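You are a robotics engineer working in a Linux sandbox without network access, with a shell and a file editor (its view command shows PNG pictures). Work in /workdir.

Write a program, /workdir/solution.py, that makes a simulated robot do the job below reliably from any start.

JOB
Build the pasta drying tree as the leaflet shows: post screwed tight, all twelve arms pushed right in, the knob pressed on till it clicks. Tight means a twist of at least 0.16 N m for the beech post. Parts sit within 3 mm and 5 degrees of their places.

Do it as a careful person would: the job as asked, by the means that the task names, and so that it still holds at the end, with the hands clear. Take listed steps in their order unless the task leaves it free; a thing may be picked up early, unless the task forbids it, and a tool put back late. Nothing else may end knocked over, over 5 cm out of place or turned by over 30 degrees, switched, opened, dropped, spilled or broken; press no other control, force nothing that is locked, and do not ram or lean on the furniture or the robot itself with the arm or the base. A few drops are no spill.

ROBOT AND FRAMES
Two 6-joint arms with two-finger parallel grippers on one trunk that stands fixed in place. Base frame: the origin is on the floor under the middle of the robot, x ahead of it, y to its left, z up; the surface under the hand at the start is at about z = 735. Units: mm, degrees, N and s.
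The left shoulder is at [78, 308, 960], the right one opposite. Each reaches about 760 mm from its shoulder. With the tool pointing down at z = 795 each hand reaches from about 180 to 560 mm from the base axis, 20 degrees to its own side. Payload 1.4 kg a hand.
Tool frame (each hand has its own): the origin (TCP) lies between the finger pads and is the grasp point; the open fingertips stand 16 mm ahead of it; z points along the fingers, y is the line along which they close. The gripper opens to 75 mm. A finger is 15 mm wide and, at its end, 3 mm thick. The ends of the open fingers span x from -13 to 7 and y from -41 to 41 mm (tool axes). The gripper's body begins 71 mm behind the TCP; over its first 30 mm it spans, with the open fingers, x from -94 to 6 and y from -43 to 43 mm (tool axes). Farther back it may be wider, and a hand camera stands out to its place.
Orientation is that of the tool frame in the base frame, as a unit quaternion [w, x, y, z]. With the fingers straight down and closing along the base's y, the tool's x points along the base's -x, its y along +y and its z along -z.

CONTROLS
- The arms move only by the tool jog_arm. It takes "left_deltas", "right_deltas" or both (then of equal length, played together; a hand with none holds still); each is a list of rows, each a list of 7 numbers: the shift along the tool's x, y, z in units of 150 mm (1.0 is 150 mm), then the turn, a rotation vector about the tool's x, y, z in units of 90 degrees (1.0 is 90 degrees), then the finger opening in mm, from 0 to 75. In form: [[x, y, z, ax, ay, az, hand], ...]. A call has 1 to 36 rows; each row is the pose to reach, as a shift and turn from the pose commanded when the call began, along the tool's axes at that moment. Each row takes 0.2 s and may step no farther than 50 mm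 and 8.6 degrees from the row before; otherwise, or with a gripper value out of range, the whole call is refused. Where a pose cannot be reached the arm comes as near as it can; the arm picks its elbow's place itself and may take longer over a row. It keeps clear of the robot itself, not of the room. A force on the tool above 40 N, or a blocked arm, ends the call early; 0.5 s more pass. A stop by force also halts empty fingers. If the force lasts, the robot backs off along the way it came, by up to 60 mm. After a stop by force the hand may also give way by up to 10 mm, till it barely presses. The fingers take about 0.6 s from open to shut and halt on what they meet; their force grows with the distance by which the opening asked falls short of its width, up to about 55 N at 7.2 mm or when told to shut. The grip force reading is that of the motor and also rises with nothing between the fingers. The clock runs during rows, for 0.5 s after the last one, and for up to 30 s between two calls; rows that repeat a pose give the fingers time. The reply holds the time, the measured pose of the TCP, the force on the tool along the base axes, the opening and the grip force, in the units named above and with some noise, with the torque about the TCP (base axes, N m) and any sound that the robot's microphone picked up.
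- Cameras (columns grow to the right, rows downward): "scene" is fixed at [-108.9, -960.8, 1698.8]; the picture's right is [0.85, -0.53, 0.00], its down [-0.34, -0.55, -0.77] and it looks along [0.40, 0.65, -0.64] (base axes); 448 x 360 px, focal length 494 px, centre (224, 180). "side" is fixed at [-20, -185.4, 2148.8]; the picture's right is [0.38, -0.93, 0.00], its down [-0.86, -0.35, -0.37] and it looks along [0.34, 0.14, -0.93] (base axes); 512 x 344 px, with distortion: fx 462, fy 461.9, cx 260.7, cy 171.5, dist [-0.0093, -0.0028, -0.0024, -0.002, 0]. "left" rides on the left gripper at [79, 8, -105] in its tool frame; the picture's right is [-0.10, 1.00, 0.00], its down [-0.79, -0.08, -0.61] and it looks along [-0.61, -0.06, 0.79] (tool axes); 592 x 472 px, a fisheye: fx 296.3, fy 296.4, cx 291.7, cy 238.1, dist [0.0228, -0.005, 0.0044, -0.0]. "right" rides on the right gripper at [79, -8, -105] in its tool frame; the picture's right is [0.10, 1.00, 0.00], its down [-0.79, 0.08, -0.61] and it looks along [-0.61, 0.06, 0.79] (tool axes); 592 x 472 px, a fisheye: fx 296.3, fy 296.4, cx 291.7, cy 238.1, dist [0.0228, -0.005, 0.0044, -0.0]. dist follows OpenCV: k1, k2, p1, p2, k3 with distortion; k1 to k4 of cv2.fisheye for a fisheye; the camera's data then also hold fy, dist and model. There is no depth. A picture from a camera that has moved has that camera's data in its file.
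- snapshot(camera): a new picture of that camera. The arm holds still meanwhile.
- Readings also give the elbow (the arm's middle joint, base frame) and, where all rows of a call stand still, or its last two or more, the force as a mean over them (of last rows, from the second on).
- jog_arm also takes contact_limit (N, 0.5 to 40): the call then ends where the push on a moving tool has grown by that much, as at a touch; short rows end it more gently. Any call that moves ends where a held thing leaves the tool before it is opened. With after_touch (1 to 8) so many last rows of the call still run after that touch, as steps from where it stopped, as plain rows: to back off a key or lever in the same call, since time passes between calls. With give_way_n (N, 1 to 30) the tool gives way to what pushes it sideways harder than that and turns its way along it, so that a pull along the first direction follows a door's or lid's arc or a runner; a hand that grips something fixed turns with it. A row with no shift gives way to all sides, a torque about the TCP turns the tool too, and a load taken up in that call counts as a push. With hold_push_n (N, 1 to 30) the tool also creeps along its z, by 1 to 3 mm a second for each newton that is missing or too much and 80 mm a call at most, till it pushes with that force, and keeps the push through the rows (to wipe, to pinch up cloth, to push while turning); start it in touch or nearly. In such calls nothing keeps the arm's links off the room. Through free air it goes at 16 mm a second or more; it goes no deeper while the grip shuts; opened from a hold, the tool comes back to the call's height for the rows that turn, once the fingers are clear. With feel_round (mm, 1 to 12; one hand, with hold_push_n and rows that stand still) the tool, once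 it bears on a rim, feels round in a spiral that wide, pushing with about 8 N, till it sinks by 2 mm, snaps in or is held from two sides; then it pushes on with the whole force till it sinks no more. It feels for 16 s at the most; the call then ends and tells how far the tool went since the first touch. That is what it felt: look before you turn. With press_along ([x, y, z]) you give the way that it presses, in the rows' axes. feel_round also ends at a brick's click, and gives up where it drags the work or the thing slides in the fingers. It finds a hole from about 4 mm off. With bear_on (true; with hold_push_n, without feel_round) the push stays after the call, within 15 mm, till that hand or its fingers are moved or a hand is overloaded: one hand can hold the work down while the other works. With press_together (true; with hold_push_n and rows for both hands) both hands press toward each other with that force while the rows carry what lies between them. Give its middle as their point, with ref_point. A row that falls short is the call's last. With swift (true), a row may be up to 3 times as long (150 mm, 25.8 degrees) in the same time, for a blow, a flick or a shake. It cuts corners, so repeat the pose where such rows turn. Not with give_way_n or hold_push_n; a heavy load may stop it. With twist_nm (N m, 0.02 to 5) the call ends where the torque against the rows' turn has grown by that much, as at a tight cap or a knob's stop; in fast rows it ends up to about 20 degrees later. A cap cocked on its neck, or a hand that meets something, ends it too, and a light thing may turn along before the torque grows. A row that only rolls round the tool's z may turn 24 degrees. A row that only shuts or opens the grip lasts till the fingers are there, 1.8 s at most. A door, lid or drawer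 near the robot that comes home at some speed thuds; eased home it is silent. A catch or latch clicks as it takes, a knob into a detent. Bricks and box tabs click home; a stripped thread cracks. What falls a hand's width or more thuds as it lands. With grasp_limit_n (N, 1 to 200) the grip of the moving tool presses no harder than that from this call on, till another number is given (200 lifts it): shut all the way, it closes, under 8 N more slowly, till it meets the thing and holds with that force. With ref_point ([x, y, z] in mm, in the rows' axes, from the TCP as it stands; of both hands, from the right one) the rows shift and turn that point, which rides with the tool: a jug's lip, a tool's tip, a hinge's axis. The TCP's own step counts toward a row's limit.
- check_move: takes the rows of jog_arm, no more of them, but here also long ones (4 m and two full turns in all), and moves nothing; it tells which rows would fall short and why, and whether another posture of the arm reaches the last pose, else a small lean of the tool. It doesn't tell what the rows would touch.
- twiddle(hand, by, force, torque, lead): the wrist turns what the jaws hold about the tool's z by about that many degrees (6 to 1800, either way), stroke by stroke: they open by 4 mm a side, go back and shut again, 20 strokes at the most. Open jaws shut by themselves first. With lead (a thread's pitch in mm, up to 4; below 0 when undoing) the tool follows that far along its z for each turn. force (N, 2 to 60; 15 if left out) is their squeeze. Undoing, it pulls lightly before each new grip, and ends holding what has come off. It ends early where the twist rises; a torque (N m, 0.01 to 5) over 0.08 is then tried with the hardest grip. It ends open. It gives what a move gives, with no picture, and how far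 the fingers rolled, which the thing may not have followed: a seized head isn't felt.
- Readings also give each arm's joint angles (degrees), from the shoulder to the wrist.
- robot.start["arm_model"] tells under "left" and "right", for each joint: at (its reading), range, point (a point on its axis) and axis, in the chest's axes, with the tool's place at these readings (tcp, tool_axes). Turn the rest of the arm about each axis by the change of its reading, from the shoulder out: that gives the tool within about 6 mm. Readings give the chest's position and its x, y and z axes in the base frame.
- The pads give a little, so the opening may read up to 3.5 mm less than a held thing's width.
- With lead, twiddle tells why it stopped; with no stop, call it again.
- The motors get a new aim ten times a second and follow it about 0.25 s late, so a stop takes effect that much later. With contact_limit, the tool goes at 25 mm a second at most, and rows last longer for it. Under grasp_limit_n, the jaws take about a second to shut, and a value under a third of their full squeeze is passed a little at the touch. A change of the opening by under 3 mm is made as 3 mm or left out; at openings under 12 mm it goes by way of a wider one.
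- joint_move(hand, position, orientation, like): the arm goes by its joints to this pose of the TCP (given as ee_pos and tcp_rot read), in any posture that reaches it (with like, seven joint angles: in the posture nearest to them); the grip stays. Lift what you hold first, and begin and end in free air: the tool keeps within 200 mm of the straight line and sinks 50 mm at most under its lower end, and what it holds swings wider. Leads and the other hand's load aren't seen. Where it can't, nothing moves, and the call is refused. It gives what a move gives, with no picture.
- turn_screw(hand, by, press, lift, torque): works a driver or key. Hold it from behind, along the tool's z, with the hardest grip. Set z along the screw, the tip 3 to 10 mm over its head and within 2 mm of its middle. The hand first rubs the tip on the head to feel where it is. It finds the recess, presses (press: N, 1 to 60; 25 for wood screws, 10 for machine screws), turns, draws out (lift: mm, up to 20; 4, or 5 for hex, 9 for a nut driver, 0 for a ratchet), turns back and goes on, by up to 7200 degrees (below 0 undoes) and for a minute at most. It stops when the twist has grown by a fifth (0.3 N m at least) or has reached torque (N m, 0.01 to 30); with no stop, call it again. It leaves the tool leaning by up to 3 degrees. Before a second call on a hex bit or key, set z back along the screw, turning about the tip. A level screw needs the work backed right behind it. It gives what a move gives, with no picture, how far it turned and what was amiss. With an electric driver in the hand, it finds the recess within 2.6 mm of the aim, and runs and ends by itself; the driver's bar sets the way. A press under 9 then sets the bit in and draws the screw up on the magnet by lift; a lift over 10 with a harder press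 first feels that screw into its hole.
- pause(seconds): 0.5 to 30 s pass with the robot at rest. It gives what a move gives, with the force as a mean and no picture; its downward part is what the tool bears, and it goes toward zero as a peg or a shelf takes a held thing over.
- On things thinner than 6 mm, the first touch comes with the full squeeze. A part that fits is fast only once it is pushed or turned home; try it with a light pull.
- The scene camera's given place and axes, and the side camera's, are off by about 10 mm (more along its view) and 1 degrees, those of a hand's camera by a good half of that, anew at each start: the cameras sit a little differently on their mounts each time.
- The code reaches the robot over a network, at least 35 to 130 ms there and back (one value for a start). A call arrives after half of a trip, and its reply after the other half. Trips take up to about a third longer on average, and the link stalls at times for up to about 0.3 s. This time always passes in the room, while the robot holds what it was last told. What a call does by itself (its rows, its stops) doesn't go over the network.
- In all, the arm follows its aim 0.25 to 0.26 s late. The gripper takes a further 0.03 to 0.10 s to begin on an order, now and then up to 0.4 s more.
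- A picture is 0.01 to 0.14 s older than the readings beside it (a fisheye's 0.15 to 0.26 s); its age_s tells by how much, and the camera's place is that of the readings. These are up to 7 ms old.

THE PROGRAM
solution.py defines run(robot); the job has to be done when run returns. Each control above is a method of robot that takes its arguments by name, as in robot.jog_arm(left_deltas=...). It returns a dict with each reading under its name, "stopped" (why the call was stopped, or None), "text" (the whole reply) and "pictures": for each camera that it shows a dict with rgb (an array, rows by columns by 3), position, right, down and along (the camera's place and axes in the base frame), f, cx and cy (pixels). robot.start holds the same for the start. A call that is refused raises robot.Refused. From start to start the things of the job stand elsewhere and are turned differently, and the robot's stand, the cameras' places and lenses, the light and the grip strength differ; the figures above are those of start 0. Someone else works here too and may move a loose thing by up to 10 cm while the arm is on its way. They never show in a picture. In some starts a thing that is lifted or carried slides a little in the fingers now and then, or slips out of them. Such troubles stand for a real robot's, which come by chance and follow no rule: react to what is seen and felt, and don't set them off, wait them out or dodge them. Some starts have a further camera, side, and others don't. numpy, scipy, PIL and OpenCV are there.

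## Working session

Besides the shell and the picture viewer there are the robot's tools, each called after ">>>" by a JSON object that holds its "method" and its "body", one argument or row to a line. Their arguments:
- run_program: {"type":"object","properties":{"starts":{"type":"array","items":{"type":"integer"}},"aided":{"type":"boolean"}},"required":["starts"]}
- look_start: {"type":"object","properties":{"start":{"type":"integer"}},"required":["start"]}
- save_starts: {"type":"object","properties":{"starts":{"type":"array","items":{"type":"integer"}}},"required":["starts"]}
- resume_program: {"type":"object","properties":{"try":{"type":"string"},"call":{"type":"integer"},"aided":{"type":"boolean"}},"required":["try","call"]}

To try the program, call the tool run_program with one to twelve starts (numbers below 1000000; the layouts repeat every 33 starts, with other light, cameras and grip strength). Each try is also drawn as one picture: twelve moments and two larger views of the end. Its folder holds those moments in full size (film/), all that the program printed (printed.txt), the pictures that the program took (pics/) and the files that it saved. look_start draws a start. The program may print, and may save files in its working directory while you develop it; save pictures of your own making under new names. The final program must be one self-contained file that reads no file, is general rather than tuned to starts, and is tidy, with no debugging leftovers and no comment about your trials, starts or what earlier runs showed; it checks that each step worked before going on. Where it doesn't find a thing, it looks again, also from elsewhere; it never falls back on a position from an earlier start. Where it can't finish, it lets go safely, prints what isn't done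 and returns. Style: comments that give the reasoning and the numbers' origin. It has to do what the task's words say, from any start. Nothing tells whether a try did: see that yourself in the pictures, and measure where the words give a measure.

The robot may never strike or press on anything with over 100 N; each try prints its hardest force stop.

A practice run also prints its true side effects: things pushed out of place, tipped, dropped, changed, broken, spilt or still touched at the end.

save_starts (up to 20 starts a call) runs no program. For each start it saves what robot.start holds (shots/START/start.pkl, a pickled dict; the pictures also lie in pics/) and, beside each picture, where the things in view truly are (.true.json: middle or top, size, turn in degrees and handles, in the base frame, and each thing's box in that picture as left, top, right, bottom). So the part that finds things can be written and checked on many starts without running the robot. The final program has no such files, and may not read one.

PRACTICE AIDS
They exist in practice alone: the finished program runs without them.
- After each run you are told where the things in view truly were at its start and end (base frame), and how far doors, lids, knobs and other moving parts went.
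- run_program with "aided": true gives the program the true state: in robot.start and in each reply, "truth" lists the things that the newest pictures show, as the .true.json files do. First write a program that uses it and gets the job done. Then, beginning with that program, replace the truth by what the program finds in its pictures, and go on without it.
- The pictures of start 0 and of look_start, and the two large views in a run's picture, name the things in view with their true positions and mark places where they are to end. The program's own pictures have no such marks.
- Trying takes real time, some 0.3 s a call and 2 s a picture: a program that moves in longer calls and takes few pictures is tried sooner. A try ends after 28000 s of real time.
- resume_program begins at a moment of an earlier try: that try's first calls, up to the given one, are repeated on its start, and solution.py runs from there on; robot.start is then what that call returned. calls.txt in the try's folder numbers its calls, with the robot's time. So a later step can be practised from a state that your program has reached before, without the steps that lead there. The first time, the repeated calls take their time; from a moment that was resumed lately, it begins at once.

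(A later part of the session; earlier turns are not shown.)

```bash
cd /workdir && grep -n "CHECKPOINT\|MISHAP" runs/013_start0/dbg.txt | cut -c1-80; W=190 ./lg.sh 013_start0 195 240 "  see|viewpoint" | head -70
```

```text
199:[54] CHECKPOINT mounted
273:[89] CHECKPOINT level0
320:[106] CHECKPOINT lined0
374:[130] CHECKPOINT level1
422:[147] CHECKPOINT lined1
474:[171] CHECKPOINT level2
523:[191] CHECKPOINT lined2
567:[209] CHECKPOINT level3
579:[213] MISHAP elf.fetch_dowels()
644:[226] MISHAP Traceback (most recent call last):
699:[238] MISHAP Traceback (most recent call last):
[195] play l rows=22 t=332.9 at [337.5 122.3 907.6] lag [2.1 -10.1 5.6 -2.1 -0.8 -1.6] F [-1.6 8.1 -2.8] w 10.8 
[195] play r rows=22 t=332.9 at [393.3 -116.6 910.5] lag [-0.5 -3.2 0.2 -0.7 0.7 -0.2] F [-0.1 -3.6 -2.7] w 10.8 
[195] felt [([0.17, -2.62, -1.93]), ([-7.94, 0.48, -13.75])]
[196] TRUTH marbl[365,-3,753,11,0] dowel[345,91,905,-77,9] dowel[389,73,880,-108,3] dowel[425,50,856,-139,2] dowel[305,-56,856,41,2] dowel[342,-79,880,74,2] dowel[384,-80,906,104,7] beech[36
[197] play l rows=4 t=334.5 at [336.5 120.6 904.6] lag [3. -14.4 3. -3.2 -0.3 -1.9] F [-4.1 13.9 0.2] w 10.8 
[197] play r rows=4 t=334.5 at [391.9 -115.4 909.1] lag [-0.4 2.7 -1.1 -0.1 0.4 0.3] F [3.3 -10.1 2.9] w 10.8 
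[197] force 0 [([9.73, -1.64, -2.97]), ([-1.04, 0.63, -15.32])]
[198] TRUTH marbl[365,-3,752,11,0] dowel[344,91,903,-76,10] dowel[389,73,880,-108,3] dowel[425,50,856,-139,2] dowel[305,-55,856,41,2] dowel[343,-79,880,74,2] dowel[383,-80,905,103,8] beech[3
[199] play l rows=4 t=336.1 at [337. 119.2 905.7] lag [12.3 -36.5 17.4 -8.7 -3.4 -5.] F [-5.6 17. -1.8] w 10.8 
[199] play r rows=4 t=336.1 at [391.2 -113.4 909.9] lag [-4.9 20.8 5.6 5.3 1.1 2.9] F [2.1 -15.6 -1.4] w 10.8 
[199] force 10 [([8.57, -2.3 , -4.51]), ([-2.15, 0.55, -17.37])]
[201] play l rows=4 t=337.6 at [337.5 117.6 907.] lag [19.7 -57.5 34.1 -14. -6.7 -8.1] F [-8.4 24.9 -3.3] w 10.8 
[201] play r rows=4 t=337.6 at [390.1 -111.7 910.7] lag [-10.1 38.2 14.1 10.6 1.9 5.7] F [7.1 -21.1 -1.2] w 10.8 
[201] force 20 [([6.97, -2.59, -6.22]), ([-3.33, 0.1 , -19.29])]
[202] TRUTH marbl[365,-3,752,11,0] dowel[344,91,903,-76,10] dowel[390,73,880,-108,3] dowel[425,49,856,-139,2] dowel[305,-55,856,41,2] dowel[342,-79,880,73,2] dowel[383,-80,905,103,8] beech[3
[203] play l rows=5 t=339.4 at [335.9 120.2 904.3] lag [3.5 -13.9 3.3 -3.5 -0.9 -2.1] F [-3.3 12.8 1.3] w 10.8 
[203] play r rows=5 t=339.4 at [391.2 -114.6 909.8] lag [0.3 1.9 -1.9 0.4 0.2 0.4] F [-1.3 -8.2 0.4] w 10.8 
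[203] relaxed [([10.64, -1.16, -3.2]), ([-1.03, 0.41, -16.22])]
[204] TRUTH marbl[365,-3,752,11,0] dowel[344,91,902,-76,10] dowel[390,73,880,-108,3] dowel[425,49,856,-139,2] dowel[305,-55,856,41,2] dowel[343,-79,880,73,2] dowel[383,-80,906,103,8] beech[3
[204] tip left [12.64 -2.82 1.06]
[205] TRUTH marbl[365,-3,752,11,0] dowel[344,91,902,-76,10] dowel[390,73,880,-108,3] dowel[425,49,856,-139,2] dowel[305,-55,856,41,2] dowel[342,-79,880,73,2] dowel[383,-80,906,103,8] beech[3
[205] tip right [1.38 -0.37 -14.65]
[206] play l rows=15 t=343.5 at [429.8 96.7 919.6] lag [-11.4 20.1 -16. 4.1 3.6 1.7] F [-1.2 0.5 -0.2] w 10.8 
[206] play r rows=15 t=343.5 at [340.5 -117.6 908.8] lag [5.3 -0.9 -0.3 -0.9 -1.2 -0.6] F [0.5 -2.9 0.8] w 10.8 
[207] play l rows=9 t=346.1 at [428.9 117.4 978.5] lag [-5.8 14.3 -10.7 4.1 2.5 1.8] F [0. 0.1 -1.4] w 28.8 
[207] play r rows=9 t=346.1 at [319.7 -135.6 961.2] lag [0.4 -9.7 -3.2 -4.2 0.1 -1.5] F [-0.9 0.4 -2.9] w 28.8 
[208] TRUTH marbl[372,-6,752,-17,0] dowel[326,111,750,-102,39] dowel[429,49,880,-136,3] dowel[449,12,856,-167,3] dowel[294,-25,856,13,2] dowel[316,-63,880,46,2] dowel[350,-82,905,74,8] beech
[209] level done [374.89 -4.36 757.46] 14.87
[209] CHECKPOINT level3
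[210] play l rows=9 t=349.0 at [537. 291.3 815.1] lag [-18.3 31. -4.7 4.4 2.6 2.4] F [2.1 -0.1 -0.3] w 28.8 
[210] play r rows=9 t=349.0 at [396.7 -397.2 794.2] lag [-5.1 -23.8 16.5 -4.2 -0.2 -2.2] F [0.6 0.8 2.] w 28.8 
[213] play l rows=7 t=351.8 at [567.4 272. 766.9] lag [-0.1 -0.7 -0.2 0. 0. -0.] F [0.3 0.7 -0.2] w 28.8 stopped in row 7 (right hand): the force on the tool passed its limit at 44 N (the re
[213] play r rows=7 t=351.8 at [424.9 -395.4 754.] lag [0.1 0.5 -0.1 -0. 0. 0.] F [0.3 0.2 5.] w 28.8 stopped in row 7 (right hand): the force on the tool passed its limit at 44 N (the readi
[213] MISHAP elf.fetch_dowels()
[214] play l rows=9 t=354.3 at [538.5 292.1 814.] lag [-1.8 -0.4 0.5 -0.3 0.3 -0.3] F [3.3 0.5 -1.] w 28.8 
[214] play r rows=9 t=354.3 at [394. -399.3 804.4] lag [-0.8 0.4 0.4 0.1 -0. -0.2] F [-1.1 1.3 -0.1] w 28.8 
[215] play l rows=10 t=356.9 at [281.7 317. 1053.4] lag [-1.3 2.8 0.3 0.1 0.2 0.5] F [1.5 -0.4 0.8] w 75.0 
[215] play r rows=10 t=356.9 at [282.4 -319.2 1052.7] lag [-0.6 -1.2 1.1 -0.2 -0.1 -0.5] F [0.1 -0.6 -1.8] w 74.5 
[218] play l rows=9 t=359.8 at [439.1 242.3 1045.7] lag [1.4 0.6 -0.5 0.1 -0.4 0.2] F [0.3 -0.2 0.2] w 75.0 
[218] play r rows=9 t=359.8 at [433.9 -238.9 1046.4] lag [3.4 -2.1 -0.3 0.1 -0.4 -0.4] F [-3.1 0.4 -1.4] w 74.5 
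[221] play l rows=10 t=362.8 at [341.4 137.8 1042.8] lag [-0.4 -0.3 0.2 -0.3 -0. -0.5] F [2.2 -1.1 1.1] w 75.0 
[221] play r rows=10 t=362.8 at [341.6 -140.1 1042.8] lag [0.8 1.8 0.5 0.4 -0. 0.3] F [1.8 1.4 1.8] w 74.5 
[224] play l rows=10 t=365.8 at [403.9 361.9 1041.] lag [-0.5 1. -0.1 -0.5 0. -0.4] F [-2.7 0.2 -2.] w 75.0 
[224] play r rows=10 t=365.8 at [409.2 -359.8 1043.5] lag [0.6 -1.2 -1.8 0.3 0.2 0.4] F [-3.1 0.2 -1.6] w 74.5 
[226] foot 0.9 [372. -6. 0.]
[226] MISHAP Traceback (most recent call last):
[227] play l rows=10 t=370.9 at [280.1 318.8 1052.1] lag [-0.5 0.6 0.2 0. -0. 0.2] F [2.8 -0.7 2.2] w 75.0 
[227] play r rows=10 t=370.9 at [281.9 -322.6 1053.6] lag [-1. -1.1 -0.4 -0.1 -0.1 -0.7] F [1.7 -0.2 1.5] w 74.5 
[230] play l rows=9 t=373.7 at [438.8 243.5 1045.3] lag [2.5 0.5 -0.6 -0. -0.1 0.3] F [0. -0.7 0.9] w 75.0 
[230] play r rows=9 t=373.7 at [436. -244.7 1044.] lag [2. -0.9 -1.4 -0. -0.3 -0.5] F [-3. -1. -2.2] w 74.5 
[233] play l rows=10 t=376.6 at [345.2 140. 1044.1] lag [-1.6 -0. 0.1 -0.4 -0.1 -0.7] F [1.9 -1. 1.7] w 75.0 
[233] play r rows=10 t=376.6 at [340.8 -133.4 1046.] lag [0.7 -0.7 -0.8 0.3 -0.1 0.1] F [1. 0.6 0.7] w 74.5 
[236] play l rows=10 t=379.6 at [403.5 365.7 1042.7] lag [0.3 0.4 -1. -0.4 0.3 -0.2] F [2. 0. 1.6] w 75.0 
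[236] play r rows=10 t=379.6 at [408.7 -363.7 1042.5] lag [-0.5 1.3 -2.6 0.3 0.1 0.3] F [-2.9 0.4 -2.2] w 74.5 
[238] foot 0.9 [372. -6. 0.]
[238] MISHAP Traceback (most recent call last):
```

```bash
cd /workdir && W=150 ./lg.sh 013_start0 214 226 "play" | grep -E "tree" | head -24; echo; W=150 ./lg.sh 013_start0 100 209 "play" | grep -E "see . tree" 
```

```text
[226] see l tree n=319 share=0.65 m=1 res=0.21 [-0.25 -1.97 1.19 -0.07 -0.05 0.86 -0.02]
[226] see r tree n=411 share=0.57 m=13 res=0.30 [-1.79 -0.05 0.43 0.11 0.06 -1.1 0.02]
[226] see l tree n=527 share=0.57 m=4 res=0.28 [-0.32 -0.23 0.35 0.03 -0.01 -0.3 -0.02]
[226] see r tree n=381 share=0.58 m=21 res=0.29 [0.77 -1.43 -0.03 0.15 0.07 -0.52 0.07]
[226] see l tree n=132 share=0.56 m=6 res=0.22 [0.72 -0.32 -0.28 -0.18 0.09 0.14 -0.1]
[226] see r tree n=208 share=0.57 m=3 res=0.31 [1.62 0.38 0.95 0.05 0. -0.23 -0.04]
[226] see l tree n=317 share=0.66 m=3 res=0.21 [0.47 1.59 -0.76 0.05 -0.2 3.58 -0.05]
[226] see r tree n=415 share=0.59 m=12 res=0.29 [-0.13 -2.36 0.17 0.09 -0.19 -1.19 0.03]
[226] see l tree n=525 share=0.58 m=5 res=0.29 [3.17 1.12 -0.02 0.04 -0.15 -0.19 -0.08]
[226] see r tree n=383 share=0.66 m=12 res=0.39 [2.38 -2.54 -0.38 0.06 -0.02 -0.84 0.01]
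[226] see l tree n=132 share=0.58 m=12 res=0.21 [1.34 0.15 -0.99 -0.21 0.32 0.59 -0.08]
[226] see r tree n=209 share=0.61 m=4 res=0.30 [1.46 0.07 0.48 0.02 0.11 -0.43 -0.06]

[100] see l tree n=112 share=0.83 m=16 res=0.23 [0.4 -3.72 1.31 -0.33 -0.68 0.49 0.01]
[101] see r tree n=94 share=0.87 m=6 res=0.29 [-0.09 2.54 0.47 0.18 -0.16 0.21 -0.01]
[103] see l tree n=120 share=0.96 m=2 res=0.25 [0.18 -0.71 -0.04 0.02 -0.14 -0.19 -0.04]
[104] see r tree n=91 share=0.93 m=1 res=0.23 [0.21 0.4 -0.24 -0.06 -0.03 -0.02 -0.01]
[125] see l tree n=106 share=0.88 m=1 res=0.26 [-0.16 -2.26 -0.06 0.01 0.07 0.84 -0.]
[126] see r tree n=96 share=0.97 m=9 res=0.25 [-0.31 3.15 -0.04 0.05 0.05 0.21 0.04]
[129] see l tree n=211 share=0.90 m=4 res=0.20 [1.18 -0.26 1.43 -0.07 -0.41 -0.29 -0.04]
[130] see r tree n=214 share=0.92 m=9 res=0.29 [4.24 -1.36 0.44 -0.04 -0.1 -0.02 0.02]
[132] see l tree n=26 share=0.92 m=6 res=0.38 [1.45 -0.57 0.22 0.1 -0.01 0.12 -0.08]
[142] see l tree n=162 share=0.66 m=34 res=0.41 [0.99 -4.15 1.25 -0.78 -0.32 0.22 0.02]
[142] see l tree n=162 share=0.86 m=5 res=0.26 [1.34 -3.17 2.18 -0.43 -0.29 3.27 -0.11]
[143] see r tree n=129 share=0.94 m=8 res=0.19 [-0.67 2.81 -0.44 0.44 -0.15 0.56 -0.03]
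[145] see l tree n=184 share=0.90 m=3 res=0.24 [-0.1 -0.44 0.73 -0.16 0.05 0.23 -0.09]
[146] see r tree n=175 share=0.81 m=3 res=0.25 [-1.08 0.63 -0.5 -0.02 0.1 -0.14 0.01]
[166] see l tree n=182 share=0.93 m=2 res=0.26 [-1.96 -0.41 0.78 -0.1 0.03 0.65 -0.09]
[167] see r tree n=192 share=0.78 m=6 res=0.30 [-0.37 2.66 0.09 0.14 0.04 0.06 -0.01]
[170] see l tree n=289 share=0.85 m=6 res=0.25 [1.94 1.91 1.03 -0.42 -0.01 -0.73 -0.15]
[171] see r tree n=323 share=0.74 m=14 res=0.25 [2. -2.2 0.09 0.24 -0.24 0.03 0.19]
[173] see l tree n=51 share=0.40 m=37 res=0.29 [0.78 0.22 -4.02 0.02 0.14 -0. 0.11]
[183] see l tree n=238 share=0.57 m=19 res=0.34 [0.12 -4.17 1.61 -0.72 -0.12 0.07 -0.01]
[184] see r tree n=218 share=0.61 m=8 res=0.27 [-1.13 1.87 -0. 0.28 -0.09 0.34 0.18]
[186] see l tree n=254 share=0.65 m=6 res=0.32 [-0.2 -0.88 -0.16 -0.21 -0.04 0.12 -0.02]
[187] see r tree n=256 share=0.62 m=17 res=0.36 [-0.81 0.91 -1.26 0.29 0.11 0.21 0.21]
[204] see l tree n=238 share=0.81 m=10 res=0.21 [0.21 -4.89 2.62 -0.12 -0.09 1.56 0.01]
[205] see r tree n=262 share=0.62 m=20 res=0.30 [-0.11 5.07 1.04 0.33 0.22 0.39 0.11]
[208] see l tree n=382 share=0.65 m=17 res=0.33 [-12.05 5.28 0.12 -0.31 0.08 6.2 -0.06]
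[209] see r tree n=407 share=0.60 m=17 res=0.37 [1.6 -2.29 -2.04 -0.05 -0.15 -0.9 0.17]
```

```bash
cd /workdir && ls start0/pics; python3 - <<'E'
import json,glob
f=glob.glob('/workdir/shots/0/pics/*scene.true.json')[0]
d=json.load(open(f))
print(type(d), d.keys() if isinstance(d,dict) else len(d))
th=d['things'] if isinstance(d,dict) else d
seen=set()
for t in th:
    if t['name'] in seen: continue
    seen.add(t['name']); print({k:v for k,v in t.items() if k!='box'})
for k,v in (d.items() if isinstance(d,dict) else []):
    if k!='things': print(k,str(v)[:600])
E
```

```text
000_left.json
000_left.png
000_right.json
000_right.png
000_scene.json
000_scene.png
000_side.json
000_side.png
<class 'dict'> dict_keys(['time_s', 'things'])
{'name': 'marble foot', 'centre': [317.0, -64.0, 752.0], 'size': [150.0, 150.0, 35.0], 'yaw': 160.0, 'tilt': 0, 'foot_top_z': [735.0, 770.0]}
{'name': 'dowel arm', 'centre': [607.0, 360.0, 757.0], 'size': [150.0, 12.0, 12.0], 'yaw': -27.0, 'tilt': 0, 'foot_top_z': [751.0, 763.0]}
{'name': 'beech post', 'centre': [346.0, 97.0, 766.0], 'size': [44.0, 44.0, 250.0], 'yaw': -48.0, 'tilt': 95, 'foot_top_z': [732.0, 800.0]}
{'name': 'red top knob', 'centre': [336.0, -198.0, 751.0], 'size': [32.0, 32.0, 45.0], 'yaw': -110.0, 'tilt': 88, 'foot_top_z': [734.0, 768.0]}
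{'name': 'arm holder', 'centre': [454.0, -403.0, 746.0], 'size': [224.0, 112.0, 22.0], 'yaw': -93.0, 'tilt': 0, 'foot_top_z': [735.0, 757.0]}
time_s 0.0
```

View /workdir/runs/013_start0/film.png

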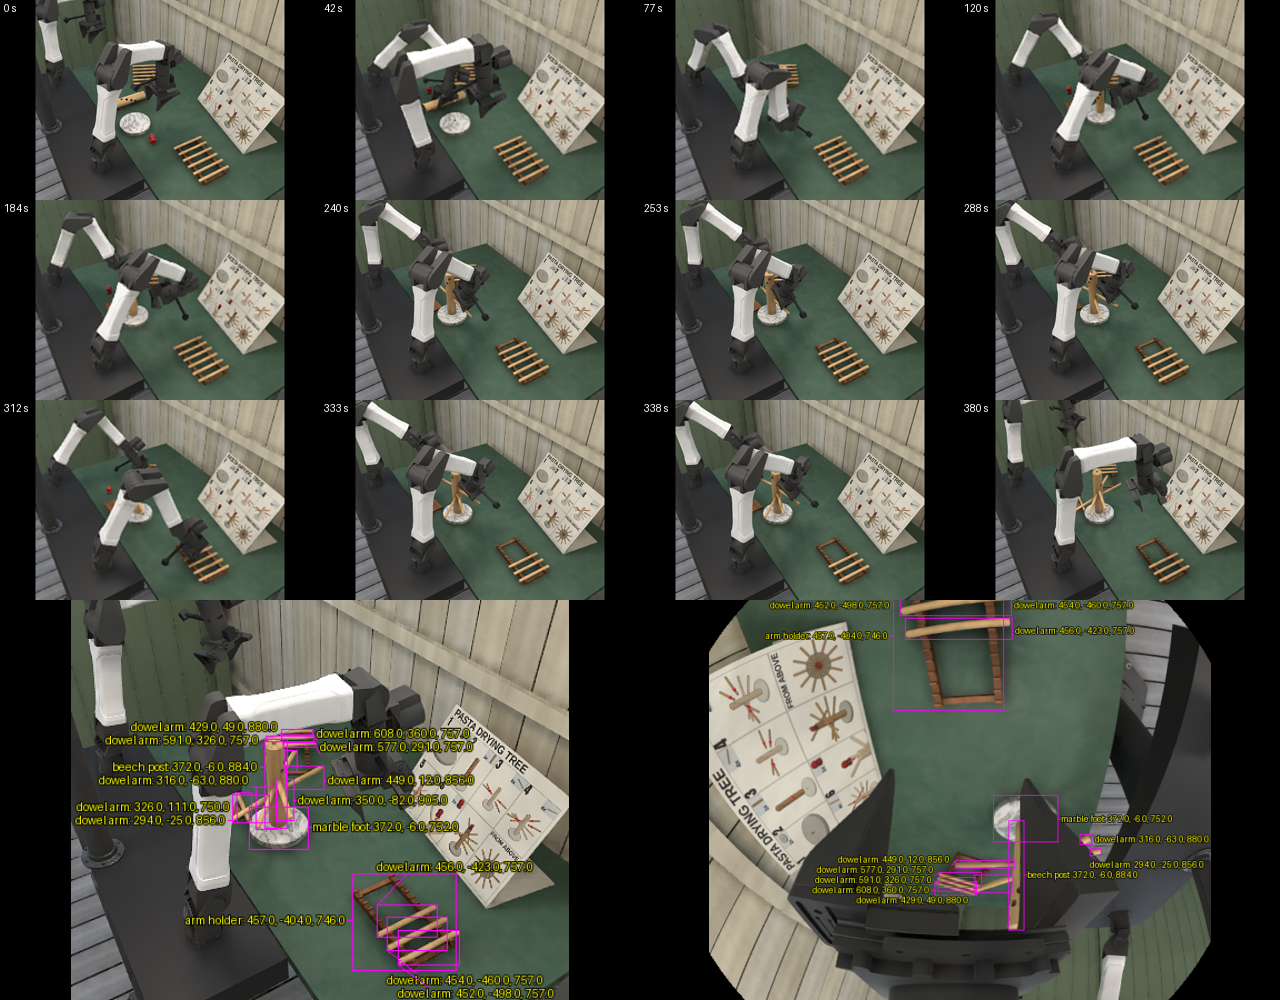

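```bash
cd /workdir && W=330 ./lg.sh 013_start3 0 45 "  see|viewpoint|TRUTH|rack|holes|post (ly|st)" | sed -E 's/^(\[[0-9]+\]) play/\1/' | cut -c1-260 | head -60
```

```text
[1] l rows=7 t=2.0 at [281.3 321.1 1048.4] lag [0.5 -1.6 2.9 -0.3 0.3 -0.6] F [0.8 -0.2 1.7] w 75.0 
[1] r rows=7 t=2.0 at [282.4 -320.1 1050.2] lag [-0.6 0.6 1. 0.1 0.1 0.4] F [2.2 -0.5 1.6] w 75.0 
[4] l rows=9 t=4.6 at [437.5 239.7 1042.5] lag [0.8 -0.9 0.4 0.2 -0.4 0.2] F [-2.9 1.4 -2.3] w 75.0 
[4] r rows=9 t=4.6 at [435.9 -240. 1043.7] lag [2.4 1.2 -0.8 -0. -0.3 -0.2] F [-3.1 -0.5 -1.7] w 75.0 
[7] l rows=10 t=7.3 at [342.3 137. 1040.3] lag [0.4 -0.9 0.7 -0.3 -0. -0.5] F [3.1 -0.7 1.6] w 75.0 
[7] r rows=10 t=7.3 at [341.7 -137.4 1040.8] lag [1. 1.3 0.2 0. -0.3 0.6] F [2.4 1.2 1.3] w 75.0 
[10] l rows=10 t=10.1 at [408. 358.5 1041.5] lag [0.4 0.8 -1.4 -0.2 0.3 -0.3] F [-0.4 -0.8 0.4] w 75.0 
[10] r rows=10 t=10.1 at [407.1 -360.3 1040.6] lag [1.3 1. -0.5 0.1 0.3 0.5] F [-0.6 -0.3 1.] w 75.0 
[12] foot 1.23 [468. -12. 0.]
[12] knob 0.99 [264. -51. 0.]
[12] spot [390. 20. 735.] 5.2 227.49 56.91
[12] plan knob -inf None
[12] plan knob 119.2 ('right', ([227.44, -52.75, 750.5]), ([-0.12, -0.18, -0.98]), ([-0.22, 0.13, -0.97]))
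[13] l rows=10 t=19.5 at [280.8 320.3 1052.1] lag [-0.6 0.5 0.8 0.1 0.2 0.3] F [0.6 -0.4 -0.5] w 75.0 
[14] r rows=9 t=21.9 at [272.2 -38.2 817.9] lag [0.4 -0.2 -0.7 -0.5 -0.2 -0.2] F [-2.4 -2.9 1.5] w 50.1 
[16] r rows=7 t=24.0 at [265.1 -48.5 760.7] lag [0.1 -0. -2.4 -0.5 -0.1 0.] F [0.5 0.9 1.] w 50.1 
[17] r rows=2 t=25.0 at [265.1 -48.2 757.2] lag [0.1 -0.4 -1.3 -0.5 -0.2 -0.1] F [-2.8 -2.3 0.8] w 50.1 
[18] r rows=2 t=26.6 at [265.5 -48.3 756.7] lag [-0.3 -0.3 -0.8 -0.3 -0. 0.] F [1.6 2.2 0.1] w 30.8 {'grasp_limit_n': 200} 
[19] r rows=4 t=28.0 at [265.3 -47.5 800.4] lag [-0. -1. 0.5 -0.4 0. -0.] F [1.4 1.6 -2.3] w 30.4 
[21] r rows=9 t=30.4 at [256.1 -70.7 790.7] lag [0. 1.5 0.5 0.1 0.2 -0.4] F [1.8 2. -1.1] w 30.6 
[22] r rows=7 t=32.4 at [257.4 -69. 756.9] lag [-1.2 1.3 -0.7 0.4 0.5 -0.3] F [-0.4 -0.3 0.6] w 30.6 
[23] r rows=9 t=34.9 at [268. -75. 814.8] lag [1.8 -0.8 0.4 -0.1 -0.3 0.1] F [-0.9 0.2 -0.4] w 48.8 
[24] plan knob 60.05 ('right', ([500., -220., 735.]), ([-0.58, 0.35, -0.74]), ([0.37, -0.63, -0.68]))
[25] r rows=5 t=36.8 at [291.1 -91.9 797.] lag [-0.2 0.3 -0.4 0.4 0.5 -0.1] F [0.8 0. 0.7] w 48.8 
[27] r rows=7 t=38.9 at [259.9 -72.3 758.3] lag [-4.2 2.5 -5.1 0.5 0.4 -0.1] F [4.4 -7.6 17.4] w 48.5 
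[28] r rows=3 t=40.0 at [257. -72.6 757.] lag [-5.6 5.2 -8.8 1.2 0.4 -0.1] F [4.9 -12.7 27.5] w 48.4 
[29] r rows=3 t=41.7 at [255.4 -70.5 754.5] lag [-5.5 5.8 -10. 1.8 -0. 0.4] F [10.9 -10.4 29.9] w 50.4 
[30] r rows=2 t=42.5 at [256.3 -69.8 761.] lag [0.4 -0.2 0.2 0.1 -0. -0.1] F [4. -4.6 14.8] w 40.4 {'grasp_limit_n': 200} stopped in row 1 (right hand): the force on the tool passed its limit at 40 N (the readings are from after the stop); the commanded pose i
[30] MISHAP _knob()
[31] r rows=9 t=45.3 at [288.5 -89.2 797.8] lag [3.1 -2.1 6.7 0.3 -0.2 0.1] F [-0.4 0.3 -1.4] w 58.0 
[32] l rows=8 t=47.5 at [280.5 320.6 1052.6] lag [-0.5 0.6 0.5 0.1 0.2 0.4] F [-0.8 0. -0.2] w 75.0 
[32] r rows=8 t=47.5 at [277.2 -317. 1047.3] lag [2.8 -4. 5.6 0.1 0.1 -0.1] F [2.5 0.5 1.5] w 75.0 
[35] l rows=9 t=50.0 at [438.3 240.9 1049.1] lag [0.7 -0.3 -0.2 0.4 -0.2 0.5] F [-2.4 -0.3 -1.6] w 75.0 
[35] r rows=9 t=50.0 at [435.9 -238.6 1039.8] lag [3.1 -3.5 5. 0.3 -0.2 -0.6] F [-3. -0.7 -2.1] w 75.0 
[38] l rows=10 t=52.7 at [340.5 131.3 1044.5] lag [0.5 -0.1 0.8 -0.1 -0.1 -0.4] F [2.6 -1.4 1.9] w 75.0 
[38] r rows=10 t=52.7 at [337.3 -136.3 1035.5] lag [2.6 -2.4 6.8 0.6 0.1 0.1] F [-1.8 -0.9 -2.2] w 75.0 
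[41] l rows=10 t=55.4 at [405.3 360.6 1044.2] lag [-0.6 2.4 0.3 -0.1 0.5 0.] F [-0.3 -0.8 -0.4] w 75.0 
[41] r rows=10 t=55.4 at [403.5 -358.4 1038.] lag [0.8 -4. 2.9 0.8 0.4 0.1] F [-2.6 0.3 -1.8] w 75.0 
[43] spot [400. 10. 735.] 4.76 220.13 56.36
[43] plan knob 61.2 ('right', ([500., -240., 735.]), ([-0.58, 0.33, -0.75]), ([0.63, -0.37, -0.68]))
[44] l rows=10 t=59.4 at [282.1 319.1 1051.6] lag [-2.1 2. 1.9 0.2 0.3 1.] F [1.1 0.1 -0.2] w 75.0 
[45] r rows=13 t=62.6 at [288.3 -86.1 791.9] lag [2.2 1.6 5.9 0.6 0.4 -0.6] F [-2.3 -0.6 1.3] w 50.1 
```

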